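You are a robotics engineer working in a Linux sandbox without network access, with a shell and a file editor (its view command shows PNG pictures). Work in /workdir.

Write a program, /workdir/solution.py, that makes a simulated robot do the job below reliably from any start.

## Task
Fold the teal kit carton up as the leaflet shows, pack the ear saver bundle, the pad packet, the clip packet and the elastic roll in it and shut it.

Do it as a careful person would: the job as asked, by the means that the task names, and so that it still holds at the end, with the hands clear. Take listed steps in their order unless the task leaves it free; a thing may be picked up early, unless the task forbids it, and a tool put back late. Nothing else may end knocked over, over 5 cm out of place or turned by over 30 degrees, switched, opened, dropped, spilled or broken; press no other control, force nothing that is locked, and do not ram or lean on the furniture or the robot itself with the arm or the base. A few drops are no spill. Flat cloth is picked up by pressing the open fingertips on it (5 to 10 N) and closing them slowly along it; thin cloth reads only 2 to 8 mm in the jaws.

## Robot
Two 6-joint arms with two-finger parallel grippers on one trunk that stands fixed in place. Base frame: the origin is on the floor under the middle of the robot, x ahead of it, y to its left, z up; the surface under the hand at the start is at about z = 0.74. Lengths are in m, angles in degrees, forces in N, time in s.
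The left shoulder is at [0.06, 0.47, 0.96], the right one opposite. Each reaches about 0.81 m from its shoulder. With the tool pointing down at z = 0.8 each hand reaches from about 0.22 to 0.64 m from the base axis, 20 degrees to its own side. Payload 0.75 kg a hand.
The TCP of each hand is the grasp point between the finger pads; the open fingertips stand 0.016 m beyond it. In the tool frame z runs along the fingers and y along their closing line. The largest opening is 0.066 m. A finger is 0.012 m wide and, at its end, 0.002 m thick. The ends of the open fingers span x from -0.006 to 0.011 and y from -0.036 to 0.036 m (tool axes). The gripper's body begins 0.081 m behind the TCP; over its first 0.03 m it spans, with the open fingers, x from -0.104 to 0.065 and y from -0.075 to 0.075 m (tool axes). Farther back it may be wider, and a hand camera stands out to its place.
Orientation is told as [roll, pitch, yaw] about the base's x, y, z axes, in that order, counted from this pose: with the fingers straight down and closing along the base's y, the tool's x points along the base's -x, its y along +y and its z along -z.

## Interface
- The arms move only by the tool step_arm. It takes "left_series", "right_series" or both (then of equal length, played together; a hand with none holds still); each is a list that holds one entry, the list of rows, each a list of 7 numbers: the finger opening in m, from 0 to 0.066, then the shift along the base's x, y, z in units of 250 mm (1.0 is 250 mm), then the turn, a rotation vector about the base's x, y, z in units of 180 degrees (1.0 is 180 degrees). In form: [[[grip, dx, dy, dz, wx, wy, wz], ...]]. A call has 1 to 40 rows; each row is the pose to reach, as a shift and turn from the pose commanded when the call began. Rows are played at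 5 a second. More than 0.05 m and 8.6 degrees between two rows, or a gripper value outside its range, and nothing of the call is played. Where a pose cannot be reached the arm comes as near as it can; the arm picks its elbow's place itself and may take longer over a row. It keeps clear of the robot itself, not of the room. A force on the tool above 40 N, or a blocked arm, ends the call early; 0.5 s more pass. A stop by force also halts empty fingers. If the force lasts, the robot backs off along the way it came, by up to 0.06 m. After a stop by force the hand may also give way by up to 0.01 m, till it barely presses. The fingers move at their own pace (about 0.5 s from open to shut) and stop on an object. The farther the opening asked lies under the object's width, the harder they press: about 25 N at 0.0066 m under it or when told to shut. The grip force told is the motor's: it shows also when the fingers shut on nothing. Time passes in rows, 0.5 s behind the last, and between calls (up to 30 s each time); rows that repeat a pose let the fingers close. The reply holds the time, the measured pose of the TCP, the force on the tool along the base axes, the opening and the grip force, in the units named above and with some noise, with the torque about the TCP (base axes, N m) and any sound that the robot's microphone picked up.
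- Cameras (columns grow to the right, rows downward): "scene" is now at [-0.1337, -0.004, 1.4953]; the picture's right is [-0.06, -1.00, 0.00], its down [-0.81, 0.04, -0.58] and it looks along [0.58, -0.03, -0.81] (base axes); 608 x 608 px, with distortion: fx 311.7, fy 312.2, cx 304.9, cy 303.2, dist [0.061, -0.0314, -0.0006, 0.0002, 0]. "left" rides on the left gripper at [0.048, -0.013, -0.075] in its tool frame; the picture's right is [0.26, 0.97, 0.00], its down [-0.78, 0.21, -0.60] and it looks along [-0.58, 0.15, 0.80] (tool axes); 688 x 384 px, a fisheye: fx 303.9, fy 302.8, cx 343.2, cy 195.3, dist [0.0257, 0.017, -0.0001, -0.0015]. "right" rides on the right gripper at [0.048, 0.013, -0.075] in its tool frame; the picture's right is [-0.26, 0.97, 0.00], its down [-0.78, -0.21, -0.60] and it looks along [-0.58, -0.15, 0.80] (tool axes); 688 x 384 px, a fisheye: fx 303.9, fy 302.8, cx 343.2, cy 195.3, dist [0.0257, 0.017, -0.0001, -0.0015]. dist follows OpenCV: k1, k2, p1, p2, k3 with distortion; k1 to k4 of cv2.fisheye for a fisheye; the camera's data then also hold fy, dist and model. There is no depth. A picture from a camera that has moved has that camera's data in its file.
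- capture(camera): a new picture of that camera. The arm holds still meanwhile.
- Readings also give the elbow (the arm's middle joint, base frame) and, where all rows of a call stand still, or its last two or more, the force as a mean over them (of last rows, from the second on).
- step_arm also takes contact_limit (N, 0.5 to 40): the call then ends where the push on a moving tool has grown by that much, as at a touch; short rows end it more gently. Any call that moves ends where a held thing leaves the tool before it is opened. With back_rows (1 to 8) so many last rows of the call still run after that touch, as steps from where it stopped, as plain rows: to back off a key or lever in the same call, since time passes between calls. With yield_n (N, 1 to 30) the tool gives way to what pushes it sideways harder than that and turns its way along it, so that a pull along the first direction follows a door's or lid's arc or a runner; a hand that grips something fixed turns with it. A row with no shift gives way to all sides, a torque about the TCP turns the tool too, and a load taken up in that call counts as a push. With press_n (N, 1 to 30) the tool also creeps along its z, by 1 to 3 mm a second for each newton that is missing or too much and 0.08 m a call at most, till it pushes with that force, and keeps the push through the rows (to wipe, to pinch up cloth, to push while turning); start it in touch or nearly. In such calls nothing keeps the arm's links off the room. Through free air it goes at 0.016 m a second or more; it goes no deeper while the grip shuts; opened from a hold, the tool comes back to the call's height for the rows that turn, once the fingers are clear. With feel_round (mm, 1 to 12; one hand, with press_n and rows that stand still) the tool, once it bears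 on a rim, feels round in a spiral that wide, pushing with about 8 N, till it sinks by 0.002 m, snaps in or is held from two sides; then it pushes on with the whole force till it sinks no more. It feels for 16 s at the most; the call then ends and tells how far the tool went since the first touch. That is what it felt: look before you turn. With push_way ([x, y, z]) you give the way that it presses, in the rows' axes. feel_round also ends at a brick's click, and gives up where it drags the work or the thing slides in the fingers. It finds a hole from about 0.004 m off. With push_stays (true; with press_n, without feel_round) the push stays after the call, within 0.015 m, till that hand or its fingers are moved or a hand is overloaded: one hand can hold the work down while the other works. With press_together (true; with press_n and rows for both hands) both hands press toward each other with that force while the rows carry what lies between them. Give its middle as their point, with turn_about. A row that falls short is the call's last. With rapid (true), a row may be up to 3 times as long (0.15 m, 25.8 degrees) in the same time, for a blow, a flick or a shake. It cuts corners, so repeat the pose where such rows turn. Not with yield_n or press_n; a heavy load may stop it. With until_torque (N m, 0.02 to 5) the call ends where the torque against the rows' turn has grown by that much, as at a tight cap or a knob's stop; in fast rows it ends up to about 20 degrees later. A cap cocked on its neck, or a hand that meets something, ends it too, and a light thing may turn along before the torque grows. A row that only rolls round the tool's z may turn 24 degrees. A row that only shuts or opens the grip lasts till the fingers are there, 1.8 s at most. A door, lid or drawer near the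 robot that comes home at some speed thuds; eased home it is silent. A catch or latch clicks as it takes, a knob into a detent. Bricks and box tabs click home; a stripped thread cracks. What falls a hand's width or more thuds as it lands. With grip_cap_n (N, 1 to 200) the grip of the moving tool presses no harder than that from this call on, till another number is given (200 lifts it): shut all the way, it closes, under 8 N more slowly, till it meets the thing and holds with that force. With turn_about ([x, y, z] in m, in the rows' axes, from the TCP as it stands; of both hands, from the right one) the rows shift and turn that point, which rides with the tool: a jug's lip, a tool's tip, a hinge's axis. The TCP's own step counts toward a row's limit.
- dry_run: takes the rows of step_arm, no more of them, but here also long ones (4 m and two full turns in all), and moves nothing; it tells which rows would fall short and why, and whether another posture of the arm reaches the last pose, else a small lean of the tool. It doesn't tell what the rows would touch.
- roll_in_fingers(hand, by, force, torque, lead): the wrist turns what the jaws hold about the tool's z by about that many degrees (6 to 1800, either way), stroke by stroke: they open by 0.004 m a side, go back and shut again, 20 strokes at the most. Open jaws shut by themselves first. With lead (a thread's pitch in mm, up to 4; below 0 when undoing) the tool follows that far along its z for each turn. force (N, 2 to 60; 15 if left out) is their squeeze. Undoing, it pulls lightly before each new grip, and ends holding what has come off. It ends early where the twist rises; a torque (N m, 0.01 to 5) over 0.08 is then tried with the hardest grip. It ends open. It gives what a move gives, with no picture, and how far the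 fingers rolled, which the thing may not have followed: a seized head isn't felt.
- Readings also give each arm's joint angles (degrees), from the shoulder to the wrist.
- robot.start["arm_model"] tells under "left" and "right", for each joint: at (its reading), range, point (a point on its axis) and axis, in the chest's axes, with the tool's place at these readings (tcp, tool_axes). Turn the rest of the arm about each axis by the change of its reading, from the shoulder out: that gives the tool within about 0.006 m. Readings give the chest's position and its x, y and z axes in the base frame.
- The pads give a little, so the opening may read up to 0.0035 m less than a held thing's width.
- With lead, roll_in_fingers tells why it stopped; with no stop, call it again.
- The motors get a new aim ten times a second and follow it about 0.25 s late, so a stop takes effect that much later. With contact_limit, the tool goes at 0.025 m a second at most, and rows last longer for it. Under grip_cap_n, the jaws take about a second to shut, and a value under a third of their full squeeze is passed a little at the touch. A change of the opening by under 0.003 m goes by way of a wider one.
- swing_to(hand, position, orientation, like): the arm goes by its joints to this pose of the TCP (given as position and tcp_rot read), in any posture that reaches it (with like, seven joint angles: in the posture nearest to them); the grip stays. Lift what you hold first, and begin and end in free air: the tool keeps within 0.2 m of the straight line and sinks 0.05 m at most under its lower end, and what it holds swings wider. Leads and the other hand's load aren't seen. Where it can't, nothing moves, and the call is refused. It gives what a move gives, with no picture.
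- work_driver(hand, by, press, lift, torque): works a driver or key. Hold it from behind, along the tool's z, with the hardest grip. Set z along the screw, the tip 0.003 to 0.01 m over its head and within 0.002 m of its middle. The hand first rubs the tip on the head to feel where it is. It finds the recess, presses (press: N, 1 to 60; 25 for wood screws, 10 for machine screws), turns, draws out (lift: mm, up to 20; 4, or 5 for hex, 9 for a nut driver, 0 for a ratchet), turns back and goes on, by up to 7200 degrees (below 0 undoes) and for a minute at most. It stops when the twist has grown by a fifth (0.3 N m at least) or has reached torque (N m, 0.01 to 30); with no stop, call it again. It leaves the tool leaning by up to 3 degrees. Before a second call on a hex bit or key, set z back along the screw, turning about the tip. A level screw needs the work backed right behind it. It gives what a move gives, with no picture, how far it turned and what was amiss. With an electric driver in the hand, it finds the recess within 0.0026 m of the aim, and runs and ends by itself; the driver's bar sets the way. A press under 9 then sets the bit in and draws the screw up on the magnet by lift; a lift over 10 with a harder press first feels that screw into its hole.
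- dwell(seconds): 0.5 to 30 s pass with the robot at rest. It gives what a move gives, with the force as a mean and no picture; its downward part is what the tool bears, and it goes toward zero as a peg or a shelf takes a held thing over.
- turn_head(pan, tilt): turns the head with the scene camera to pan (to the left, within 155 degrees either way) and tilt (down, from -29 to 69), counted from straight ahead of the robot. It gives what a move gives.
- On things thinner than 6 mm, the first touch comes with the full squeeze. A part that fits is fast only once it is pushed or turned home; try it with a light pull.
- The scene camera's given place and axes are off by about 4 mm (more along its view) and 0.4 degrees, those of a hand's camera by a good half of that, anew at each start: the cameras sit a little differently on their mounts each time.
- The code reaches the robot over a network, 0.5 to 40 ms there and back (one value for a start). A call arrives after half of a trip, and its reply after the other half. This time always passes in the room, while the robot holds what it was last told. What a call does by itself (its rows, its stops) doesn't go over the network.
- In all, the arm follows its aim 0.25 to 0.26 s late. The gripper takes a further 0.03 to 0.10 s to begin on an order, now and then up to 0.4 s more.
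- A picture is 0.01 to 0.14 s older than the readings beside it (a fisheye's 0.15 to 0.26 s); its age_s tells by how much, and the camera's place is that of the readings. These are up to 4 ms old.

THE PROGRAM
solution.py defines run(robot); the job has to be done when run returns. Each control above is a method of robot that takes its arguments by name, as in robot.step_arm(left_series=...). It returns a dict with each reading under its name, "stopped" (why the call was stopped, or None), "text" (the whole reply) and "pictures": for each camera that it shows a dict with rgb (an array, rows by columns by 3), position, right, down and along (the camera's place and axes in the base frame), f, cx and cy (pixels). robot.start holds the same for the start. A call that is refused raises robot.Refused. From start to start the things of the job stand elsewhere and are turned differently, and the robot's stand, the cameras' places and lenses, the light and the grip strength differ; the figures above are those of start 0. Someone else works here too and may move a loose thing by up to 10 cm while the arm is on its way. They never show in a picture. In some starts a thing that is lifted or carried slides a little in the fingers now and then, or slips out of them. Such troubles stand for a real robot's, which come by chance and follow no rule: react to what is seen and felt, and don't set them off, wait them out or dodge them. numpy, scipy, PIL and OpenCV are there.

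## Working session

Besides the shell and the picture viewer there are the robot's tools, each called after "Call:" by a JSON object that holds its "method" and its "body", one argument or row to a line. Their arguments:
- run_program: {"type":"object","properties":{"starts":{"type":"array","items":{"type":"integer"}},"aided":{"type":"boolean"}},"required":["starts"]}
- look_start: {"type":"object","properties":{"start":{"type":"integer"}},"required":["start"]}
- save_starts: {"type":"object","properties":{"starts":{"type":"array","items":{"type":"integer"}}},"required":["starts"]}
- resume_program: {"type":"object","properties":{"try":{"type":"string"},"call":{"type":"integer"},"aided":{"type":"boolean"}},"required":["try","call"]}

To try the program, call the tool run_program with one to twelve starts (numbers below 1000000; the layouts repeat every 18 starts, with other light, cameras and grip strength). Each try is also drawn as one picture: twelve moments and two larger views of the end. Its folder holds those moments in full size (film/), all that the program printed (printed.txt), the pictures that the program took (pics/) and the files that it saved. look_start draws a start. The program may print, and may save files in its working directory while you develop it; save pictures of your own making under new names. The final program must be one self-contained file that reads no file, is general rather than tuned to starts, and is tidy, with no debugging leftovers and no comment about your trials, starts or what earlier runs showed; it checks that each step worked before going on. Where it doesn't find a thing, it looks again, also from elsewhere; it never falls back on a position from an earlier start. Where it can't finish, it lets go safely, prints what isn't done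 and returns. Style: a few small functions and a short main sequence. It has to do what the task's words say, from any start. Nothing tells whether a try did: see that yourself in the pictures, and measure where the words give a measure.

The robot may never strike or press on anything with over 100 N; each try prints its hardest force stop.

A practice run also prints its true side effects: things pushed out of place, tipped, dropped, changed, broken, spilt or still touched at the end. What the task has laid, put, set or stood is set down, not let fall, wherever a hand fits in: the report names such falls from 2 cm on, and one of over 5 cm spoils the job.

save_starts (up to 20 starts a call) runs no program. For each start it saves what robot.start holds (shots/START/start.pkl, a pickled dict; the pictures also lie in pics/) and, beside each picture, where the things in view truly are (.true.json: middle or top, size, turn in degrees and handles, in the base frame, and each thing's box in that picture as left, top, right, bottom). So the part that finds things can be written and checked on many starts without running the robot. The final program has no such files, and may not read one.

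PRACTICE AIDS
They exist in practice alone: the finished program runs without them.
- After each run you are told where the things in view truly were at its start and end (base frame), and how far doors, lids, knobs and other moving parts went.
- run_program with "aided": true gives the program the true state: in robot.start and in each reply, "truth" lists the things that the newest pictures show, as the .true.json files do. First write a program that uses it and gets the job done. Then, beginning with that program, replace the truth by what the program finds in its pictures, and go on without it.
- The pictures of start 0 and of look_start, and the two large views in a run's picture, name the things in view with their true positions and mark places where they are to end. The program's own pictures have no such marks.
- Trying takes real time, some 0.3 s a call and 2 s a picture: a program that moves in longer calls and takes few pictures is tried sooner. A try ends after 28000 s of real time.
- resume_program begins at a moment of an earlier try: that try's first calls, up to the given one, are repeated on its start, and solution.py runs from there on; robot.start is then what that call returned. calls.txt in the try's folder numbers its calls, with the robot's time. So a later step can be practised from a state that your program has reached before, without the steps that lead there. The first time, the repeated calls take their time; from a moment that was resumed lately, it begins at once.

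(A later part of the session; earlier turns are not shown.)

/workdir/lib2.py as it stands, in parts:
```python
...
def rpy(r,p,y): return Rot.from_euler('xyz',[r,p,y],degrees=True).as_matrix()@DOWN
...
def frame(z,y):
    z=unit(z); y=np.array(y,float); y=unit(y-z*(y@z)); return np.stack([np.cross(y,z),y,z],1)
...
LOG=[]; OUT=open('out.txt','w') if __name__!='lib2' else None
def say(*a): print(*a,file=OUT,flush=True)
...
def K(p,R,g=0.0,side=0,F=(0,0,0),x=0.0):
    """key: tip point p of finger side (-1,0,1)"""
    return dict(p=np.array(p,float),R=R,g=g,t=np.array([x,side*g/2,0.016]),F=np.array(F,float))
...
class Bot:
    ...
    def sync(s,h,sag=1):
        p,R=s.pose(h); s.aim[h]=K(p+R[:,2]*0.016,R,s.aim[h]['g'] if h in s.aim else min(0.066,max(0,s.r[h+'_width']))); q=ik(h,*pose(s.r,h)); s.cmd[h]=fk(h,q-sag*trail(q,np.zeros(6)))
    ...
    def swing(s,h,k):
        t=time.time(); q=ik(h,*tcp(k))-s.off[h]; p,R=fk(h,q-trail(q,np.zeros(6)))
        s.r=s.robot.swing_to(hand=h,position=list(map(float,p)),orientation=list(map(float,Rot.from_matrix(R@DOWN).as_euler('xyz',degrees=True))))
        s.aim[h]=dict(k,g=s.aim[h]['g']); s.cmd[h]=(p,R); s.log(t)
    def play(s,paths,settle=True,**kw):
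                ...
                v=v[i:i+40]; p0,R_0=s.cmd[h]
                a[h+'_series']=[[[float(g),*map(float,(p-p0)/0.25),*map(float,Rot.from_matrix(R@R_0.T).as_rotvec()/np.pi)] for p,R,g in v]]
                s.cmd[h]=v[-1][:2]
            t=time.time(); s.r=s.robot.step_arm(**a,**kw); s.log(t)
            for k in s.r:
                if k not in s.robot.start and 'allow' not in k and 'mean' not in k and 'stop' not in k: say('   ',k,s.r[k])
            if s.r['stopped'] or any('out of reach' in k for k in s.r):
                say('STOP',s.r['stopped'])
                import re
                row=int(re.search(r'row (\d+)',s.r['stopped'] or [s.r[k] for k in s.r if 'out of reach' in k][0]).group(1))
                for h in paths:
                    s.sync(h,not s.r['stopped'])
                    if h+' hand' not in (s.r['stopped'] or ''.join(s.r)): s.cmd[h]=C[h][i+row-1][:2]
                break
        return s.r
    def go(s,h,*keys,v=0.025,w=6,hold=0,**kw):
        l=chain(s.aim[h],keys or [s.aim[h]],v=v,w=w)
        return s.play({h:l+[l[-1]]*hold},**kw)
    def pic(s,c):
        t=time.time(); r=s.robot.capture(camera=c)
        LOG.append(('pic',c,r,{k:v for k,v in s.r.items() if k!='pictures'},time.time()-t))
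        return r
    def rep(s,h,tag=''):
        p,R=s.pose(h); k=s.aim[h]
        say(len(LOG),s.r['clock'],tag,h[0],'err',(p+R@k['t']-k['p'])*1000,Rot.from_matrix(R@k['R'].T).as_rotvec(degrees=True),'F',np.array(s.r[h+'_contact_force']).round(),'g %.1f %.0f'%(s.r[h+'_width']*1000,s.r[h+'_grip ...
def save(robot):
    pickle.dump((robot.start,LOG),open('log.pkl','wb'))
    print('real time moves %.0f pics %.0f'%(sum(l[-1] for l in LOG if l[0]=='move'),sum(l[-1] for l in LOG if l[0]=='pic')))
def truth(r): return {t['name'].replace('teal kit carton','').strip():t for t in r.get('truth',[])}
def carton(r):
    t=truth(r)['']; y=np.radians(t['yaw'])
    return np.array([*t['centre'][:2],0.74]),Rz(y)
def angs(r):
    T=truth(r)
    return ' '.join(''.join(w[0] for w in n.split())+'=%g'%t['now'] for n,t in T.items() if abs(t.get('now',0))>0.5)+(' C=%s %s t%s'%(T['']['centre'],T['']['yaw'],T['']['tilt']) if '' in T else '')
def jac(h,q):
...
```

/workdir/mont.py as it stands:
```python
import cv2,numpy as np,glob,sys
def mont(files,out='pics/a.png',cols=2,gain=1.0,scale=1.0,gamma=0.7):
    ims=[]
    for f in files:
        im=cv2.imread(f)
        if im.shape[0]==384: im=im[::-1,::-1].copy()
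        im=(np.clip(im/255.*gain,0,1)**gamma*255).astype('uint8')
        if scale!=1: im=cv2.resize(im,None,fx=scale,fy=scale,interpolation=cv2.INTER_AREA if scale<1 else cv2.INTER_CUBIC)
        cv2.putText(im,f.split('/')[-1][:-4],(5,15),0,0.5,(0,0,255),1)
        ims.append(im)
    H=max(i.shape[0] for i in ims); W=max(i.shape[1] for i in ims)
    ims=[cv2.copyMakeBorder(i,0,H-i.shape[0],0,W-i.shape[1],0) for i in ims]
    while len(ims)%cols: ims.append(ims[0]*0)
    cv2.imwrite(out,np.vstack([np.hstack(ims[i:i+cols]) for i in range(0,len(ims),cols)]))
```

Call:
{"method": "run_program", "body": {
  "starts": [7],
  "aided": true
}}

```text
start 7: the program ran to its end; ended at 40 s after 29 calls; force stops 0; side effects: none; picture: runs/016_start7/film.png
truly, at the start (base frame, m): teal kit carton middle [0.392, -0.112, 0.741], turned 157.0 degrees; ear saver bundle middle [0.268, 0.258, 0.75], turned 41.0 degrees; teal kit carton inside top [0.392, -0.113, 0.743], turned 157.0 degrees; pad packet middle [0.545, 0.148, 0.751], turned -6.0 degrees; clip packet middle [0.456, 0.219, 0.751], turned -101.0 degrees; elastic roll middle [0.308, 0.144, 0.75], turned 180.0 degrees; teal kit carton right side middle [0.279, -0.064, 0.741], turned to 0.0 degrees (shut 90.0, open 0.0); teal kit carton right front ear middle [0.329, 0.054, 0.741], turned to -0.0 degrees (shut 90.0, open 0.0); shield visor middle [0.499, 0.49, 0.82], turned -93.0 degrees; wide pad middle [0.245, 0.38, 0.749], turned -85.0 degrees; teal kit carton front wall middle [0.442, 0.006, 0.741], turned to -0.0 degrees (shut 90.0, open 0.0); chin guard middle [0.391, 0.49, 0.747], turned -88.0 degrees; teal kit carton right back ear middle [0.229, -0.182, 0.741], turned to 0.0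 degrees (shut 90.0, open 0.0); teal kit carton wall top middle [0.454, 0.034, 0.741], turned to -0.0 degrees (shut 90.0, open 0.0); wide pad middle [0.245, 0.45, 0.749], turned -88.0 degrees; teal kit carton inner wall middle [0.465, 0.061, 0.741], turned to 0.0 degrees (shut 90.0, open 0.0)
truly, at the end (base frame, m): teal kit carton middle [0.42, -0.129, 0.741], turned 156.0 degrees; ear saver bundle middle [0.268, 0.258, 0.75], turned 41.0 degrees; teal kit carton inside top [0.42, -0.131, 0.743], turned 156.0 degrees; pad packet middle [0.545, 0.148, 0.751], turned -6.0 degrees; clip packet middle [0.456, 0.219, 0.751], turned -101.0 degrees; elastic roll middle [0.308, 0.144, 0.75], turned 180.0 degrees; teal kit carton right side middle [0.308, -0.079, 0.741], turned to -0.0 degrees (shut 90.0, open 0.0); teal kit carton right front ear middle [0.36, 0.037, 0.742], turned to 0.2 degrees (shut 90.0, open 0.0); teal kit carton right back ear middle [0.256, -0.196, 0.742], turned to 0.3 degrees (shut 90.0, open 0.0); teal kit carton front wall middle [0.473, -0.012, 0.742], turned to 0.1 degrees (shut 90.0, open 0.0); teal kit carton back wall middle [0.368, -0.247, 0.741], turned to 0.0 degrees (shut 90.0, open 0.0); teal kit carton wall top middle [0.485, 0.015, 0.742], turned to 0.0 degrees (shut 90.0, open 0.0); teal kit carton inner wall middle [0.497, 0.042, 0.742], turned to 0.0 degrees (shut 90.0, open 0.0); teal kit carton left side middle [0.533, -0.18, 0.742], turned to 0.1 degrees (shut 90.0, open 0.0); teal kit carton right lid wing middle [0.213, -0.316, 0.742], turned to 0.0 degrees (shut 90.0, open 0.0); shield visor middle [0.499, 0.49, 0.82], turned -93.0 degrees
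truly, parts that move: teal kit carton right side turns from 90 (shut) to 0 (open) degrees: 0 at the start, -0.1 to 0 on the way, -0 at the end; teal kit carton right front ear turns from 90 (shut) to 0 (open) degrees: -0 at the start, -0 to 0.2 on the way, 0.2 at the end; teal kit carton front wall turns from 90 (shut) to 0 (open) degrees: -0 at the start, -0 to 0.1 on the way, 0.1 at the end; teal kit carton right back ear turns from 90 (shut) to 0 (open) degrees: 0 at the start, 0 to 0.3 on the way, 0.3 at the end; teal kit carton wall top turns from 90 (shut) to 0 (open) degrees: -0 at the start, -0 to -0 on the way, 0 at the end; teal kit carton inner wall turns from 90 (shut) to 0 (open) degrees: 0 at the start, 0 to 0 on the way, 0 at the end; teal kit carton back wall turns from 90 (shut) to 0 (open) degrees: -0 at the start, -0 to -0 on the way, 0 at the end; teal kit carton left back ear turns from 90 (shut) to 0 (open) degrees: 0 at the start, -0.5 to 2 on the way, 0.7 at the end
real time moves 63 pics 9
```

```bash
cd /workdir && cat $(ls -d runs/*|tail -1)/out.txt; python -c "
from mont import *
import glob
mont(sorted(glob.glob(sorted(glob.glob('runs/*'))[-1]+'/pics/0*_right.png'))[2:],cols=2)"
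```

```text
3 5.0 above r err [ 0.1  1.1 -0.1] [0.1 0.  0.1] F [ 7.  3. -2.] g 66.0 0  C=[0.392, -0.112, 0.741] 157.0 t0
4 6.5 press r err [-0.6  0.2  0.1] [0.  0.1 0.2] F [ 2.  0. 10.] g 66.0 0  C=[0.392, -0.112, 0.741] 157.0 t0
5 7.6 close 0.062 r err [-1.6  0.9  0.2] [0.1 0.1 0.1] F [ 9.  4. 12.] g 62.4 1  C=[0.393, -0.112, 0.741] 157.0 t0
6 8.8 close 0.058 r err [-2.4  1.5  0.2] [0.2 0.3 0.1] F [ 7.  5. 12.] g 58.8 1  C=[0.394, -0.112, 0.741] 157.0 t0
7 9.9 close 0.054 r err [-2.4  1.4  0.2] [0.1 0.5 0.2] F [5. 4. 9.] g 56.4 7  C=[0.395, -0.112, 0.741] 157.0 t0
8 11.1 close 0.05 r err [-2.   1.3  3.1] [0.1 0.1 0.2] F [ 6.  6. 15.] g 52.3 6 lbe=2 ls=1.1 C=[0.394, -0.112, 0.741] 157.0 t0
9 12.7 close 0.046 r err [-1.3 -1.1  1. ] [-0.2 -0.1  0.1] F [-0. -1.  8.] g 47.0 6  C=[0.392, -0.112, 0.741] 157.0 t0
10 14.1 close 0.04 r err [-1.2 -1.1  0.9] [-0.2 -0.1  0.1] F [-7. -3.  8.] g 46.3 27  C=[0.392, -0.112, 0.741] 157.0 t0
12 15.6 roll 10 r err [-0.5 -1.   0.1] [ 0.1  0.1 -0.1] F [2. 1. 0.] g 46.3 27 ls=8.7 C=[0.392, -0.112, 0.741] 157.0 t0
[0.02, 0.37, -0.07]
STOP stopped in row 3 (right hand): the held thing left the tool; the commanded pose is now the measured one
13 16.8 roll 20 r err [0. 0. 0.] [0. 0. 0.] F [-11.  -6.   2.] g 40.1 0 lbe=0.7 C=[0.396, -0.114, 0.741] 157.0 t0
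[0.12, -0.23, 0.07]
14 18.7 roll 30 r err [5.1 1.3 4.3] [ 0.7 -0.5 -0.3] F [ 0. -2. -1.] g 36.0 0 lbe=0.7 C=[0.398, -0.115, 0.742] 157.0 t0
[0.24, -0.08, 0.19]
16 20.5 back r err [3.2 1.1 3. ] [ 0.4 -0.3 -0.3] F [ 3.  1. -1.] g 36.0 0 lbe=0.7 C=[0.398, -0.115, 0.742] 157.0 t0
17 21.6 open r err [5.  2.6 3.4] [ 0.6 -0.6 -0.3] F [ 4.  3. -3.] g 60.0 0 lbe=0.7 C=[0.395, -0.113, 0.742] 157.0 t0
18 23.8 up r err [4.4 2.9 6.1] [ 0.6 -0.6 -0.4] F [-10.  -5.  -2.] g 66.0 0 lbe=0.7 C=[0.395, -0.113, 0.742] 157.0 t0
21 28.7 above r err [4.8 1.2 6.4] [ 0.6 -0.6 -0.5] F [-7. -9. -2.] g 66.0 0  C=[0.395, -0.113, 0.742] 157.0 t0
22 30.6 press r err [ 4.1 -0.7  3.1] [ 0.2 -0.3 -0.6] F [ 1. -2. 12.] g 65.5 0  C=[0.395, -0.113, 0.742] 157.0 t0
23 31.9 push 6 r err [2.1 0.  2.8] [ 0.3 -0.1 -0.7] F [-3.  7. 12.] g 66.0 0  C=[0.395, -0.113, 0.742] 157.0 t0
24 33.5 squeeze r err [ 8.3 -4.7  3.1] [ 0.1 -0.5 -1.5] F [-3.  7. 12.] g 45.8 2  C=[0.41, -0.124, 0.742] 156.0 t0
25 35.0 roll 8 r err [ 8.4 -5.5  0.5] [-0.2 -0.3 -1.5] F [-3.  6. 13.] g 43.9 0  C=[0.418, -0.129, 0.741] 156.0 t0
[-0.43, 0.03, 0.02]
27 36.8 back r err [ 3.4 -0.6  0.7] [ 0.2 -0.3 -0.4] F [ 2.  4. -2.] g 45.1 0  C=[0.42, -0.129, 0.741] 156.0 t0
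28 38.2 open r err [5.4 1.8 5.1] [ 0.7 -0.8 -0.6] F [ 4.  5. -2.] g 66.0 0  C=[0.42, -0.129, 0.741] 156.0 t0
29 39.9 up r err [4.3 3.5 6.2] [ 0.7 -0.8 -0.4] F [ 1.  3. -2.] g 66.0 0  C=[0.42, -0.129, 0.741] 156.0 t0
```

View /workdir/pics/a.png

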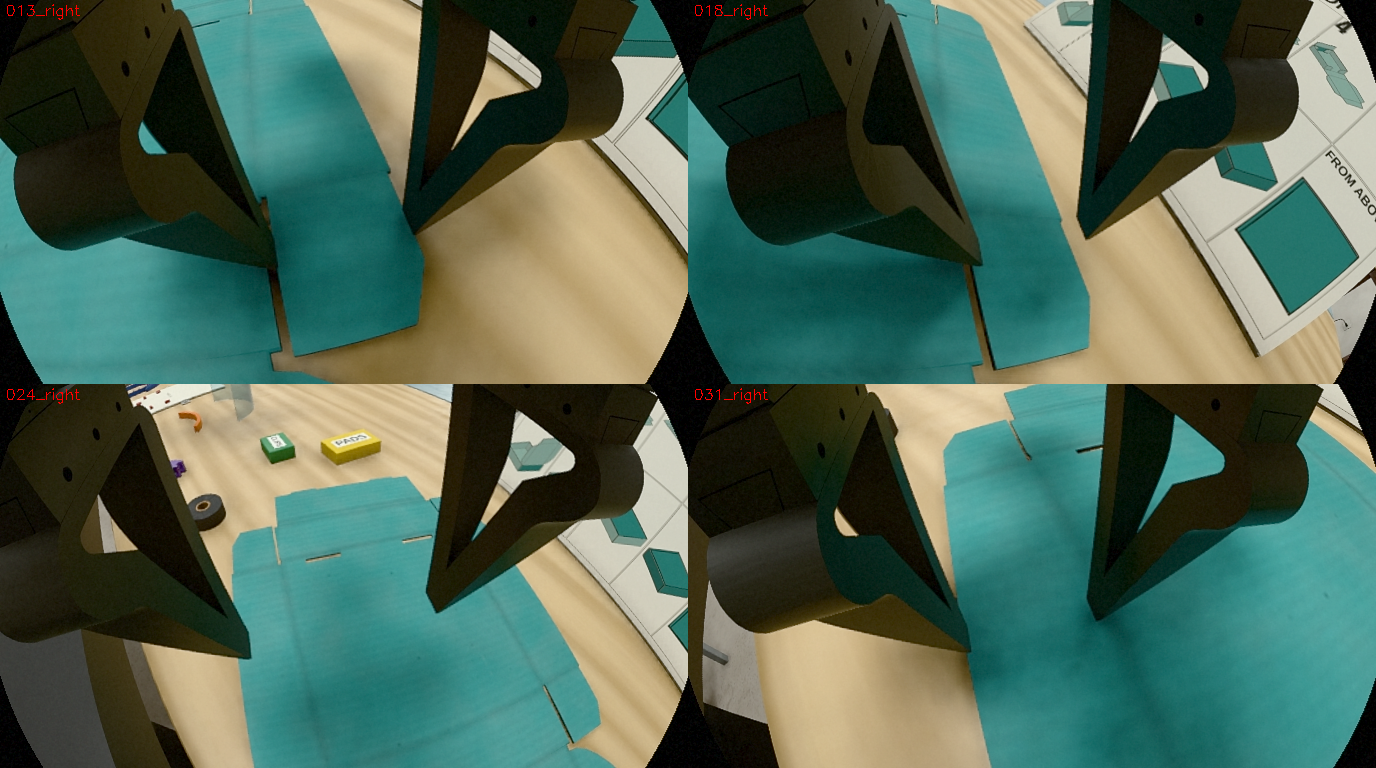

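```bash
cd /workdir && python - <<'E'
s=open('lib2.py').read()
i=s.index("                import re"); j=s.index("                break",i)
s=s[:i]+"""                r=s.r
                for h in paths: s.sync(h)
                for h in paths:
                    try: s.swing(h,dict(s.aim[h],p=s.aim[h]['p']-s.aim[h]['R'][:,2]*0.01))
                    except s.robot.Refused as e: say('refused',e)
                s.r['stopped']=r['stopped'] or 'short'
"""+s[j:]
open('lib2.py','w').write(s)
E
cat > e10.py <<'E'
OFF={'left':[0.84,-0.27,0.21,-1.79,1.38,1.02],'right':[1.4,0.0,0.1,-2.74,-0.84,0.5]}
def run(robot):
    try: main(robot)
    finally: save(robot)
def keyf(H,n,sx):
    def key(phi,d,dz=0,F=0,g=0.066,gc=None,I=0):
        c,s=np.cos(np.radians(phi)),np.sin(np.radians(phi))
        k=K(H-n*d+UP*dz,frame(n*s-UP*c,(n*c+UP*s)*sx),g,-sx,-UP*F-n*I)
        if gc is not None: k['g']=gc
        return k
    return key
def main(robot):
    b=Bot(robot,OFF); h='right'
    b.swing('right',K([0.33,-0.25,0.95],rpy(0,0,67)))
    for sx,hx,hy,L,I in ((1,0.0965,0.02,0.0533,0),(-1,0.0965,0.08,0.0533,6),(-1,0.092,0.27,0.0448,4)):
        b.pic('right')
        o,C=carton(b.r); n=C[:,0]*sx; H=o+C@[hx*sx,hy,0.003]; key=keyf(H,n,sx); d=0.063-L; P=22
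        b.go(h,key(-3,d,0.06),key(-3,d,0.005)); b.rep(h,'above'); b.pic('right')
        b.go(h,key(-3,d,0,P),v=0.002); b.rep(h,'press')
        g=0.063
        for a,cap,hold in ((-3,8,2),(2,10,0),(8,13,0),(8,13,10),(14,15,0),(14,15,10),(20,16,0),(26,17,0),(34,17,0),(48,17,0)):
            b.go(h,key(a,d,0,P,g,0.04,I*(a>0)),w=3,grip_cap_n=cap,hold=hold); b.rep(h,'roll %d cap %d'%(a,cap))
            if b.r[h+'_width']<0.043 or b.r['stopped']: break
            g=b.r[h+'_width']
        else:
            b.go(h,key(max(0,a-15),d,0,10,g,0.04,0),w=4,grip_cap_n=10); b.rep(h,'back')
        b.go(h,key(max(0,a-15),d,0.004,0)); b.rep(h,'open')
        b.go(h,key(max(0,a-15),0.02,0.06,0),key(0,0.06,0.18)); b.rep(h,'up')
E
cat lib2.py e10.py > solution.py
```

```text
(no output)
```

Call:
{"method": "run_program", "body": {
  "starts": [7],
  "aided": true
}}

```text
start 7: the program ran to its end; ended at 61 s after 33 calls; force stops 0; side effects: none; picture: runs/017_start7/film.png
truly, at the start (base frame, m): teal kit carton middle [0.392, -0.112, 0.741], turned 157.0 degrees; ear saver bundle middle [0.268, 0.258, 0.75], turned 41.0 degrees; teal kit carton inside top [0.392, -0.113, 0.743], turned 157.0 degrees; pad packet middle [0.545, 0.148, 0.751], turned -6.0 degrees; clip packet middle [0.456, 0.219, 0.751], turned -101.0 degrees; elastic roll middle [0.308, 0.144, 0.75], turned 180.0 degrees; teal kit carton right side middle [0.279, -0.064, 0.741], turned to 0.0 degrees (shut 90.0, open 0.0); teal kit carton right front ear middle [0.329, 0.054, 0.741], turned to -0.0 degrees (shut 90.0, open 0.0); shield visor middle [0.499, 0.49, 0.82], turned -93.0 degrees; wide pad middle [0.245, 0.38, 0.749], turned -85.0 degrees; teal kit carton front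 wall middle [0.442, 0.006, 0.741], turned to -0.0 degrees (shut 90.0, open 0.0); chin guard middle [0.391, 0.49, 0.747], turned -88.0 degrees; teal kit carton right back ear middle [0.229, -0.182, 0.741], turned to 0.0 degrees (shut 90.0, open 0.0); teal kit carton wall top middle [0.454, 0.034, 0.741], turned to -0.0 degrees (shut 90.0, open 0.0); wide pad middle [0.245, 0.45, 0.749], turned -88.0 degrees; teal kit carton inner wall middle [0.465, 0.061, 0.741], turned to 0.0 degrees (shut 90.0, open 0.0)
truly, at the end (base frame, m): teal kit carton middle [0.376, -0.104, 0.742], turned 154.0 degrees; ear saver bundle middle [0.268, 0.258, 0.75], turned 41.0 degrees; teal kit carton inside top [0.375, -0.105, 0.743], turned 154.0 degrees; pad packet middle [0.545, 0.148, 0.751], turned -6.0 degrees; clip packet middle [0.456, 0.219, 0.751], turned -101.0 degrees; elastic roll middle [0.308, 0.144, 0.75], turned 180.0 degrees; teal kit carton left lid wing middle [0.366, -0.383, 0.742], turned to 0.3 degrees (shut 90.0, open 0.0); teal kit carton lid middle [0.266, -0.33, 0.741], turned to 0.0 degrees (shut 90.0, open 0.0); teal kit carton lid flap middle [0.214, -0.436, 0.742], turned to 0.2 degrees (shut 90.0, open 0.0); teal kit carton left back ear middle [0.43, -0.273, 0.742], turned to 0.2 degrees (shut 90.0, open 0.0); teal kit carton back wall middle [0.32, -0.219, 0.742], turned to -0.1 degrees (shut 90.0, open 0.0); teal kit carton right lid wing middle [0.163, -0.283, 0.742], turned to 0.0 degrees (shut 90.0, open 0.0); shield visor middle [0.499, 0.49, 0.82], turned -93.0 degrees; wide pad middle [0.245, 0.38, 0.749], turned -85.0 degrees; chin guard middle [0.391, 0.49, 0.747], turned -88.0 degrees; teal kit carton right back ear middle [0.21, -0.165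, 0.744], turned to 0.0 degrees (shut 90.0, open 0.0)
truly, parts that move: teal kit carton right side turns from 90 (shut) to 0 (open) degrees: 0 at the start, 0 to 19 on the way, 5.3 at the end; teal kit carton right front ear turns from 90 (shut) to 0 (open) degrees: -0 at the start, -0 to 0.3 on the way, 0.3 at the end; teal kit carton front wall turns from 90 (shut) to 0 (open) degrees: -0 at the start, -0 to 0.3 on the way, 0.3 at the end; teal kit carton right back ear turns from 90 (shut) to 0 (open) degrees: 0 at the start, 0 to 0.1 on the way, 0 at the end; teal kit carton wall top turns from 90 (shut) to 0 (open) degrees: -0 at the start, -0 to -0 on the way, 0 at the end; teal kit carton inner wall turns from 90 (shut) to 0 (open) degrees: 0 at the start, 0 to 0 on the way, -0 at the end; teal kit carton back wall turns from 90 (shut) to 0 (open) degrees: -0 at the start, -0.1 to 0.2 on the way, -0.1 at the end; teal kit carton lid turns from 90 (shut) to 0 (open) degrees: 0 at the start, -0.1 to 0 on the way, 0 at the end
real time moves 94 pics 11
```

```bash
cd /workdir && cat $(ls -d runs/*|tail -1)/out.txt
```

```text
3 5.5 above r err [ 0.5 -1.2  0.8] [-0.1  0.2 -0.1] F [-2. -7. -0.] g 66.0 0  C=[0.392, -0.112, 0.741] 157.0 t0
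5 7.5 press r err [-0.1 -2.   0.8] [-0.1  0.4 -0.1] F [ 6.  5. 19.] g 65.5 0  C=[0.392, -0.112, 0.741] 157.0 t0
6 9.0 roll -3 cap 8 r err [-3.4 -0.4  0.5] [-0.1  0.4 -0.1] F [-1.  3. 19.] g 60.5 4  C=[0.39, -0.111, 0.741] 157.0 t0
7 10.3 roll 2 cap 10 r err [-4.5  0.1  0.5] [-0.1  0.4  0. ] F [-0.  4. 18.] g 59.3 8 rs=5.7 C=[0.39, -0.111, 0.741] 157.0 t0
8 12.4 roll 8 cap 13 r err [-4.8  0.1  0.3] [-0.1  0.3  0. ] F [ 3. 11. 19.] g 58.8 11 rs=12.3 C=[0.39, -0.111, 0.741] 157.0 t0
9 15.6 roll 8 cap 13 r err [-5.1  0.2  0.3] [-0.1  0.3  0. ] F [-3.  1. 17.] g 58.8 11 rs=12.2 C=[0.39, -0.111, 0.741] 157.0 t0
10 16.9 roll 14 cap 15 r err [-5.2  0.   0.5] [-0.2  0.2  0.1] F [-2.  2. 18.] g 58.3 12 rs=18.9 C=[0.39, -0.111, 0.741] 157.0 t0
11 20.2 roll 14 cap 15 r err [-5.4  0.3  0.6] [-0.2  0.3  0.2] F [-3.  2. 20.] g 57.8 14 rs=19 C=[0.39, -0.111, 0.741] 157.0 t0
12 22.1 roll 20 cap 16 r err [-4.  -1.4 -2. ] [-0.3  0.3  0.3] F [-7. -5. 13.] g 38.9 0 rs=5.2 C=[0.389, -0.111, 0.741] 157.0 t0
13 24.0 open r err [ 0.4 -0.3 -0.4] [ 0.1 -0.   0.1] F [ 1.  0. -2.] g 66.0 0 rs=5.2 C=[0.398, -0.116, 0.742] 157.0 t0
14 26.8 up r err [-0.9 -0.2  1.2] [-0.  -0.2  0.1] F [2. 4. 0.] g 66.0 0 rs=5.2 C=[0.398, -0.116, 0.742] 157.0 t0
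16 30.4 above r err [-1.1  0.   0.3] [-0.1  0.4  0. ] F [-4. -2. -1.] g 66.0 0 rs=5.2 C=[0.398, -0.116, 0.742] 157.0 t0
18 32.4 press r err [ 0.1 -0.3  0.2] [-0.2 -0.2  0. ] F [ 4.  2. 17.] g 65.5 0 rs=5.2 C=[0.398, -0.116, 0.741] 157.0 t0
19 34.0 roll -3 cap 8 r err [ 0.5 -0.7  0.4] [-0.  -0.3 -0.1] F [-1. -0. 15.] g 61.0 6 rs=5.2 C=[0.399, -0.116, 0.741] 157.0 t0
20 35.8 roll 2 cap 10 r err [-4.5 -0.5 -0.2] [-0.1  0.3 -0.2] F [10.  1. 20.] g 60.7 9 ls=5 rs=5.2 C=[0.394, -0.115, 0.741] 156.0 t0
21 37.9 roll 8 cap 13 r err [-5.5 -0.6  0.4] [-0.2  0.6 -0.2] F [10.  2. 21.] g 60.2 12 ls=11.8 rs=5.2 C=[0.393, -0.115, 0.741] 156.0 t0
22 41.0 roll 8 cap 13 r err [-5.3 -0.6  0.5] [-0.2  0.4 -0.2] F [12.  2. 20.] g 60.2 11 ls=11.9 rs=5.3 C=[0.393, -0.115, 0.741] 157.0 t0
23 42.9 roll 14 cap 15 r err [-10.6   2.1  -1.9] [-0.3  1.1  0.5] F [-0.  0. 20.] g 39.8 0 ls=1.3 rs=5.3 C=[0.394, -0.115, 0.741] 156.0 t0
24 44.9 open r err [-0.5 -0.2 -0.2] [-0.1  0.2  0.1] F [-3. -2. -2.] g 66.0 0 ls=1.3 rs=5.3 C=[0.39, -0.114, 0.741] 156.0 t0
25 47.6 up r err [-0.  -0.7  0.4] [-0.1 -0.1 -0.1] F [-4. -2. -3.] g 66.0 0 ls=1.3 rs=5.3 C=[0.39, -0.114, 0.741] 156.0 t0
27 51.2 above r err [-1.6  0.2  0.4] [-0.1  0.2 -0. ] F [-3.  0. -2.] g 66.0 0 ls=1.3 C=[0.39, -0.114, 0.741] 156.0 t0
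29 53.2 press r err [-0.2  0.   2.3] [-0.1 -0.3 -0.2] F [-5. -1. 25.] g 64.8 0 ls=1.3 C=[0.39, -0.114, 0.742] 156.0 t0
30 54.7 roll -3 cap 8 r err [ 4.9 -2.3  1.6] [-0.1 -1.2  0. ] F [ 5. -1. 13.] g 47.8 2 ls=1.3 C=[0.387, -0.112, 0.741] 156.0 t0
31 56.1 roll 2 cap 10 r err [-2.9 -0.5 -0.2] [ 0.   0.2 -0.2] F [ 1. -2. 16.] g 38.9 0 ls=1.3 C=[0.38, -0.107, 0.742] 155.0 t0
32 58.0 open r err [-0.8  0.2 -1. ] [-0.3  0.3  0.1] F [ 4.  1. -2.] g 66.0 0 ls=1.3 C=[0.376, -0.104, 0.742] 154.0 t0
33 60.7 up r err [-0.2 -1.  -0.2] [-0.1 -0.2  0.1] F [ 1.  0. -2.] g 66.0 0  C=[0.376, -0.104, 0.742] 154.0 t0
```

```bash
cd /workdir && cat runs/017_start7/calls.txt | sed -n 12,17p; cat > e11.py <<'E'
OFF={'left':[0.84,-0.27,0.21,-1.79,1.38,1.02],'right':[1.4,0.0,0.1,-2.74,-0.84,0.5]}
def run(robot):
    try: main(robot)
    finally: save(robot)
def main(robot):
    b=Bot(robot,OFF); h='left'
    b.swing('right',K([0.38,-0.2,0.88],rpy(0,0,67)))
    b.swing('left',K([0.3,0.08,0.88],rpy(0,0,-113)))
    b.pic('right'); b.r=robot.dwell(seconds=0.5)
    o,C=carton(b.r); n=C[:,0]; H=o+C@[0.0965,-0.08,0.0015]
    Rr=frame(n*0.5-UP-C[:,1]*0.3,C[:,1]); Rr=frame(n*0.45-UP,C[:,1]); P=o+C@[-0.01,-0.08,0.003]
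    b.go('right',K(P+UP*0.03,Rr,0.066),K(P+UP*0.005,Rr,0.066)); b.go('right',K(P,Rr,0.066,F=-UP*14),v=0.003); b.rep('right','hold')
    def sw(th,out=0.0,I=0,dz=0):
        c,s=np.cos(np.radians(th)),np.sin(np.radians(th)); be=np.radians(np.interp(th,[40,130],[38,10]))
        R=frame(-n*np.sin(be)-UP*np.cos(be),-n)
        return K(H+(n*c+UP*s)*0.0533+(n*s-UP*c)*0.0015+R[:,2]*0.0045+n*out+UP*dz,R,0.066,-1,-n*I)
    th=5.2
    b.go(h,sw(th,0.01,0,0.05),sw(th,0.01,0,0.004)); b.go(h,sw(th,0.01,0,-0.003),v=0.003); b.rep(h,'down')
    b.go(h,sw(th,0,5,-0.002),v=0.003); b.rep(h,'in'); b.pic('left')
    for top in (20,30,45,60,75,90,105,120):
        b.go(h,*[sw(t,0,8) for t in np.linspace(th,top,int((top-th)/6)+2)]); b.rep(h,'sweep %d'%top); th=top
        if top>=45:
            th=top-30; b.go(h,*[sw(t,0,0) for t in np.linspace(top,th,4)]); b.rep(h,'back')
    b.go(h,sw(th,0.02),hold=20); b.rep(h,'wait')
    b.pic('left'); b.pic('right')
E
cat lib2.py e11.py > solution.py
```

```text
12 22.1 s step_arm
13 24.0 s step_arm
14 26.8 s step_arm
15 26.8 s capture
16 30.4 s step_arm
17 30.4 s capture
```

Call:
{"method": "resume_program", "body": {
  "try": "017_start7",
  "call": 14,
  "aided": true
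}}

```text
start 7: the program ran to its end; ended at 84 s after 32 calls; force stops 1, the hardest at 40 N; side effects: none; picture: runs/018_start7/film.png
truly, at the start (base frame, m): teal kit carton middle [0.392, -0.112, 0.741], turned 157.0 degrees; ear saver bundle middle [0.268, 0.258, 0.75], turned 41.0 degrees; teal kit carton inside top [0.392, -0.113, 0.743], turned 157.0 degrees; pad packet middle [0.545, 0.148, 0.751], turned -6.0 degrees; clip packet middle [0.456, 0.219, 0.751], turned -101.0 degrees; elastic roll middle [0.308, 0.144, 0.75], turned 180.0 degrees; teal kit carton right side middle [0.279, -0.064, 0.741], turned to 0.0 degrees (shut 90.0, open 0.0); teal kit carton right front ear middle [0.329, 0.054, 0.741], turned to -0.0 degrees (shut 90.0, open 0.0); shield visor middle [0.499, 0.49, 0.82], turned -93.0 degrees; wide pad middle [0.245, 0.38, 0.749], turned -85.0 degrees; teal kit carton front wall middle [0.442, 0.006, 0.741], turned to -0.0 degrees (shut 90.0, open 0.0); chin guard middle [0.391, 0.49, 0.747], turned -88.0 degrees; teal kit carton right back ear middle [0.229, -0.182, 0.741], turned to 0.0 degrees (shut 90.0, open 0.0); teal kit carton wall top middle [0.454, 0.034, 0.741], turned to -0.0 degrees (shut 90.0, open 0.0); wide pad middle [0.245, 0.45, 0.749], turned -88.0 degrees; teal kit carton inner wall middle [0.465, 0.061, 0.741], turned to 0.0 degrees (shut 90.0, open 0.0)
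truly, at the end (base frame, m): teal kit carton middle [0.401, -0.119, 0.741], turned 156.0 degrees; ear saver bundle middle [0.268, 0.258, 0.75], turned 41.0 degrees; teal kit carton inside top [0.4, -0.12, 0.743], turned 156.0 degrees; pad packet middle [0.545, 0.148, 0.751], turned -6.0 degrees; clip packet middle [0.456, 0.219, 0.751], turned -101.0 degrees; elastic roll middle [0.308, 0.144, 0.75], turned 180.0 degrees; teal kit carton right front ear middle [0.342, 0.048, 0.744], turned to 0.3 degrees (shut 90.0, open 0.0); teal kit carton front wall middle [0.454, -0.002, 0.742], turned to 0.3 degrees (shut 90.0, open 0.0); teal kit carton left side middle [0.513, -0.17, 0.742], turned to 0.0 degrees (shut 90.0, open 0.0); teal kit carton left front ear middle [0.566, -0.054, 0.742], turned to 0.1 degrees (shut 90.0, open 0.0); teal kit carton right side middle [0.289, -0.068, 0.744], turned to 4.4 degrees (shut 90.0, open 0.0); teal kit carton wall top middle [0.466, 0.025, 0.742], turned to 0.0 degrees (shut 90.0, open 0.0); teal kit carton inner wall middle [0.479, 0.052, 0.742], turned to -0.0 degrees (shut 90.0, open 0.0); teal kit carton back wall middle [0.348, -0.236, 0.741], turned to -0.0 degrees (shut 90.0, open 0.0); teal kit carton left back ear middle [0.46, -0.286, 0.742], turned to 0.2 degrees (shut 90.0, open 0.0); teal kit carton right back ear middle [0.236, -0.184, 0.744], turned to 0.0 degrees (shut 90.0, open 0.0)
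truly, parts that move: teal kit carton right side turns from 90 (shut) to 0 (open) degrees: 0 at the start, 0 to 19 on the way, 4.4 at the end; teal kit carton right front ear turns from 90 (shut) to 0 (open) degrees: -0 at the start, -0 to 0.3 on the way, 0.3 at the end; teal kit carton front wall turns from 90 (shut) to 0 (open) degrees: -0 at the start, -0 to 0.3 on the way, 0.3 at the end; teal kit carton right back ear turns from 90 (shut) to 0 (open) degrees: 0 at the start, 0 to 0.1 on the way, 0 at the end; teal kit carton wall top turns from 90 (shut) to 0 (open) degrees: -0 at the start, -0 to -0 on the way, 0 at the end; teal kit carton inner wall turns from 90 (shut) to 0 (open) degrees: 0 at the start, 0 to 0 on the way, -0 at the end; teal kit carton back wall turns from 90 (shut) to 0 (open) degrees: -0 at the start, -0 to 0.3 on the way, -0 at the end; teal kit carton lid turns from 90 (shut) to 0 (open) degrees: 0 at the start, -0.1 to 0 on the way, 0 at the end
real time moves 57 pics 8
```

```bash
cd /workdir && cat $(ls -d runs/*|tail -1)/out.txt
```

```text
LIMIT right [  39.1   17.9   22.9    0.    62.4 -117.4] [ 40.2  74.4  98.   21.6  95.9 -26.8]
    right hand out of reach, approached as far as the arm can row 17 (row 17: joint 2 at its end (1 is at the shoulder); short by 0.009 m and 0.0 degrees)
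STOP None
LIMIT right [  39.8   70.9   22.7   21.3   93.5 -117.6] [  40.2   75.    25.    21.5   95.3 -117.1]
    right hand out of reach, approached as far as the arm can row 4 (row 4: joint 2 at its end (1 is at the shoulder); short by 0.005 m and 0.0 degrees)
STOP None
7 37.5 hold r err [-3.7 -0.7 -5.7] [-0.3  0.5  0.2] F [-10.  -8.  -4.] g 66.0 0 rs=5.2 C=[0.398, -0.116, 0.742] 157.0 t0
    left hand out of reach, approached as far as the arm can row 8 (row 8: the arm would meet the robot's body; short by 0.006 m and 0.0 degrees)
STOP None
    left hand out of reach, approached as far as the arm can row 5 (row 5: the arm would meet the robot's body; short by 0.005 m and 0.0 degrees)
STOP None
11 42.8 down l err [ 1.3 -0.2 -7.3] [0.4 0.4 0.2] F [  4. -14.  -9.] g 66.0 0 rs=5.2 C=[0.398, -0.116, 0.742] 157.0 t0
12 46.9 in l err [ 6.6 -0.9  5.8] [-0.6 -0.4  0.3] F [-0. -3.  0.] g 66.0 0 rs=1.2 C=[0.401, -0.119, 0.743] 156.0 t1
14 48.7 sweep 20 l err [11.8  1.   4.8] [-0.5 -0.6  0.9] F [ 1. -2. -1.] g 66.0 0 rs=4.4 C=[0.401, -0.119, 0.741] 156.0 t0
15 50.2 sweep 30 l err [11.   0.4  5.5] [-0.6 -0.7  0.7] F [-0.  4. -2.] g 66.0 0 rs=4.4 C=[0.401, -0.119, 0.741] 156.0 t0
16 52.0 sweep 45 l err [9.7 0.  4.4] [-0.6 -0.5  0.7] F [ 2. -3. -2.] g 66.0 0 rs=4.4 C=[0.401, -0.119, 0.741] 156.0 t0
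17 53.9 back l err [0.2 0.4 0.7] [-0.1  0.   0.1] F [-1.  4. -1.] g 66.0 0 rs=4.4 C=[0.401, -0.119, 0.741] 156.0 t0
18 56.9 sweep 60 l err [10.3  0.4  4.1] [-0.6 -0.6  0.6] F [-2.  6. -2.] g 66.0 0 rs=4.4 C=[0.401, -0.119, 0.741] 156.0 t0
19 58.8 back l err [-0.8 -1.1  0.1] [ 0.2 -0.  -0.2] F [-0. -4. -2.] g 66.0 0 rs=4.4 C=[0.401, -0.119, 0.741] 156.0 t0
20 61.7 sweep 75 l err [11.6  0.1  6.1] [-0.9 -0.9  0.4] F [-1.  2. -1.] g 66.0 0 rs=4.4 C=[0.401, -0.119, 0.741] 156.0 t0
21 63.7 back l err [ 0.5 -0.6  0.4] [-0.1 -0.1  0.1] F [ 2. -4.  0.] g 66.0 0 rs=4.4 C=[0.401, -0.119, 0.741] 156.0 t0
22 66.6 sweep 90 l err [ 6.7 -0.7  7.1] [-0.9 -0.9 -0. ] F [-12.  16.  -2.] g 66.0 0 rs=4.4 C=[0.401, -0.119, 0.741] 156.0 t0
23 68.6 back l err [-0.8 -0.6 -1.2] [ 0.1  0.3 -0.1] F [ 1.  0. -4.] g 66.0 0 rs=4.4 C=[0.401, -0.119, 0.741] 156.0 t0
24 71.5 sweep 105 l err [-0.4 -6.9 11.8] [-1.4 -0.8 -0.1] F [-17.  14.   2.] g 66.0 0 rs=4.4 C=[0.401, -0.119, 0.741] 156.0 t0
25 73.5 back l err [-1.1 -1.  -1.7] [-0.   0.3  0.2] F [ 2. -3. -3.] g 66.0 0 rs=4.4 C=[0.401, -0.119, 0.741] 156.0 t0
STOP stopped in row 10 (left hand): the force on the tool passed its limit at 40 N (the readings are from after the stop) (hand on the other arm); the commanded pose is now the measured one
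27 76.7 sweep 120 l err [ -0.6   3.  -11.5] [1.  0.6 0.1] F [ 1. -0. -8.] g 66.0 0 rs=4.4 C=[0.401, -0.119, 0.741] 156.0 t0
28 78.4 back l err [-0.  -0.2 -0.3] [-0.   0.1  0.1] F [ 3. -8. -1.] g 66.0 0 rs=4.4 C=[0.401, -0.119, 0.741] 156.0 t0
29 83.6 wait l err [-0.   0.1 -3.8] [0.2 0.3 0.2] F [ 3. -6. -4.] g 66.0 0 rs=4.4 C=[0.401, -0.119, 0.741] 156.0 t0
```

```bash
cd /workdir && python - <<'E'
s=open('lib2.py').read()
i=s.index("        say(len(LOG),s.r['clock'],tag"); j=s.index("def save(robot)")
s=s[:i]+"""        say(len(LOG),tag,h[0],'e%.1f,%.1f,%.1f'%tuple((p+R@k['t']-k['p'])*1000),'F%.0f,%.0f,%.0f'%tuple(s.r[h+'_contact_force']),'g%.1f/%.0f'%(s.r[h+'_width']*1000,s.r[h+'_grip_force']),angs(s.r))
"""+s[j:]
s=s.replace("""(' C=%s %s t%s'%(T['']['centre'],T['']['yaw'],T['']['tilt']) if '' in T else '')""","""(' C%d,%d,%d/%d/%d'%(*np.round(np.array(T['']['centre'])*1000),T['']['yaw'],T['']['tilt']) if '' in T else '')""")
open('lib2.py','w').write(s)
E
cat > e12.py <<'E'
OFF={'left':[0.84,-0.27,0.21,-1.79,1.38,1.02],'right':[1.4,0.0,0.1,-2.74,-0.84,0.5]}
def run(robot):
    try: main(robot)
    finally: save(robot)
def keyf(H,n,sx):
    def key(phi,d,dz=0,F=0,g=0.066,gc=None,I=0):
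        c,s=np.cos(np.radians(phi)),np.sin(np.radians(phi))
        k=K(H-n*d+UP*dz,frame(n*s-UP*c,(n*c+UP*s)*sx),g,-sx,-UP*F-n*I)
        if gc is not None: k['g']=gc
        return k
    return key
def stroke(b,h,H,n,sx,L,th,top):
    key=keyf(H,n,sx); w=L*np.cos(np.radians(th))+0.0015*np.sin(np.radians(th)); low=th<22
    P=20 if low else 10; g0=min(0.066,w+0.02); d=0.007; p0=-3.2 if low else 0; gc=max(0,w-0.012)
    b.go(h,key(p0,d,0.065,g=g0),key(p0,d,0.005,g=g0))
    if low:
        b.go(h,key(p0,d,0,P),v=0.002); g=w+d
    else:
        d=0.0015; b.go(h,key(0,d,0.0015,0,w+d,gc),grip_cap_n=6,hold=2); g=b.r[h+'_width']
    for a,cap in ((p0,9),(10,13),(18,17),(top,19)) if low else ((0,12),(8,18),(top,30)):
        b.go(h,key(a,d,0,P,g,gc),w=4,grip_cap_n=cap); b.rep(h,'roll %d cap %d'%(a,cap))
        if b.r[h+'_width']<w-0.009 or b.r['stopped']: break
        g=b.r[h+'_width']
    else:
        a=max(0,a-20); b.go(h,key(a,d,0,6,g,gc),w=5,grip_cap_n=10); b.rep(h,'back')
    g1=min(0.066,g+0.016)
    b.go(h,key(a,d,0.002,0,g,gc),key(a,d+0.003,0.004,0,g1),hold=1); k=b.aim[h]
    b.go(h,dict(k,p=k['p']-k['R'][:,2]*0.06),key(0,0.01,0.075,g=g1)); b.rep(h,'up')
def main(robot):
    b=Bot(robot,OFF); h='right'
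    b.swing('right',K([0.36,-0.15,0.95],rpy(0,0,67)))
    b.pic('right'); b.r=robot.dwell(seconds=0.5)
    for sx,nm,y in ((1,'right side',0.02),(-1,'left side',0.07)):
        for i in range(6):
            o,C=carton(b.r); th=truth(b.r)[nm]['now']
            if th>87: break
            stroke(b,h,o+C@[0.0965*sx,y,0.003],C[:,0]*sx,sx,0.0533,th,min(48,120-th))
    b.pic('right')
E
cat lib2.py e12.py > solution.py
```

```text
(no output)
```

Call:
{"method": "resume_program", "body": {
  "try": "017_start7",
  "call": 14,
  "aided": true
}}

```text
start 7: the program ran to its end; ended at 183 s after 86 calls; force stops 0; side effects: none; picture: runs/019_start7/film.png
truly, at the start (base frame, m): teal kit carton middle [0.392, -0.112, 0.741], turned 157.0 degrees; ear saver bundle middle [0.268, 0.258, 0.75], turned 41.0 degrees; teal kit carton inside top [0.392, -0.113, 0.743], turned 157.0 degrees; pad packet middle [0.545, 0.148, 0.751], turned -6.0 degrees; clip packet middle [0.456, 0.219, 0.751], turned -101.0 degrees; elastic roll middle [0.308, 0.144, 0.75], turned 180.0 degrees; teal kit carton right side middle [0.279, -0.064, 0.741], turned to 0.0 degrees (shut 90.0, open 0.0); teal kit carton right front ear middle [0.329, 0.054, 0.741], turned to -0.0 degrees (shut 90.0, open 0.0); shield visor middle [0.499, 0.49, 0.82], turned -93.0 degrees; wide pad middle [0.245, 0.38, 0.749], turned -85.0 degrees; teal kit carton front wall middle [0.442, 0.006, 0.741], turned to -0.0 degrees (shut 90.0, open 0.0); chin guard middle [0.391, 0.49, 0.747], turned -88.0 degrees; teal kit carton right back ear middle [0.229, -0.182, 0.741], turned to 0.0 degrees (shut 90.0, open 0.0); teal kit carton wall top middle [0.454, 0.034, 0.741], turned to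 -0.0 degrees (shut 90.0, open 0.0); wide pad middle [0.245, 0.45, 0.749], turned -88.0 degrees; teal kit carton inner wall middle [0.465, 0.061, 0.741], turned to 0.0 degrees (shut 90.0, open 0.0)
truly, at the end (base frame, m): teal kit carton middle [0.393, -0.122, 0.741], turned 152.0 degrees; ear saver bundle middle [0.268, 0.258, 0.75], turned 41.0 degrees; teal kit carton inside top [0.392, -0.123, 0.743], turned 152.0 degrees; pad packet middle [0.545, 0.148, 0.751], turned -6.0 degrees; clip packet middle [0.456, 0.219, 0.751], turned -101.0 degrees; elastic roll middle [0.308, 0.144, 0.75], turned 180.0 degrees; teal kit carton left back ear middle [0.441, -0.293, 0.742], turned to 0.2 degrees (shut 90.0, open 0.0); teal kit carton left side middle [0.501, -0.18, 0.742], turned to 0.1 degrees (shut 90.0, open 0.0); teal kit carton back wall middle [0.332, -0.235, 0.742], turned to 0.0 degrees (shut 90.0, open 0.0); teal kit carton left lid wing middle [0.372, -0.4, 0.742], turned to 0.0 degrees (shut 90.0, open 0.0); teal kit carton left front ear middle [0.562, -0.068, 0.742], turned to 0.2 degrees (shut 90.0, open 0.0); teal kit carton lid middle [0.274, -0.343, 0.742], turned to -0.0 degrees (shut 90.0, open 0.0); leaflet middle [0.719, -0.234, 0.873], turned -105.0 degrees; teal kit carton front wall middle [0.454, -0.009, 0.742], turned to 0.1 degrees (shut 90.0, open 0.0); teal kit carton right back ear middle [0.23, -0.179, 0.759], turned to 0.0 degrees (shut 90.0, open 0.0); teal kit carton right side middle [0.29, -0.067, 0.759], turned to 40.3 degrees (shut 90.0, open 0.0)
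truly, parts that move: teal kit carton right side turns from 90 (shut) to 0 (open) degrees: 0 at the start, 0 to 83.7 on the way, 40.3 at the end; teal kit carton right front ear turns from 90 (shut) to 0 (open) degrees: -0 at the start, -0 to 0.3 on the way, 0.3 at the end; teal kit carton front wall turns from 90 (shut) to 0 (open) degrees: -0 at the start, -0 to 0.3 on the way, 0.1 at the end; teal kit carton right back ear turns from 90 (shut) to 0 (open) degrees: 0 at the start, 0 to 0 on the way, 0 at the end; teal kit carton wall top turns from 90 (shut) to 0 (open) degrees: -0 at the start, -0 to -0 on the way, -0 at the end; teal kit carton inner wall turns from 90 (shut) to 0 (open) degrees: 0 at the start, 0 to 0 on the way, -0 at the end; teal kit carton back wall turns from 90 (shut) to 0 (open) degrees: -0 at the start, -0 to 0.1 on the way, 0 at the end; teal kit carton left side turns from 90 (shut) to 0 (open) degrees: 0 at the start, 0 to 14.4 on the way, 0.1 at the end
real time moves 207 pics 3
```

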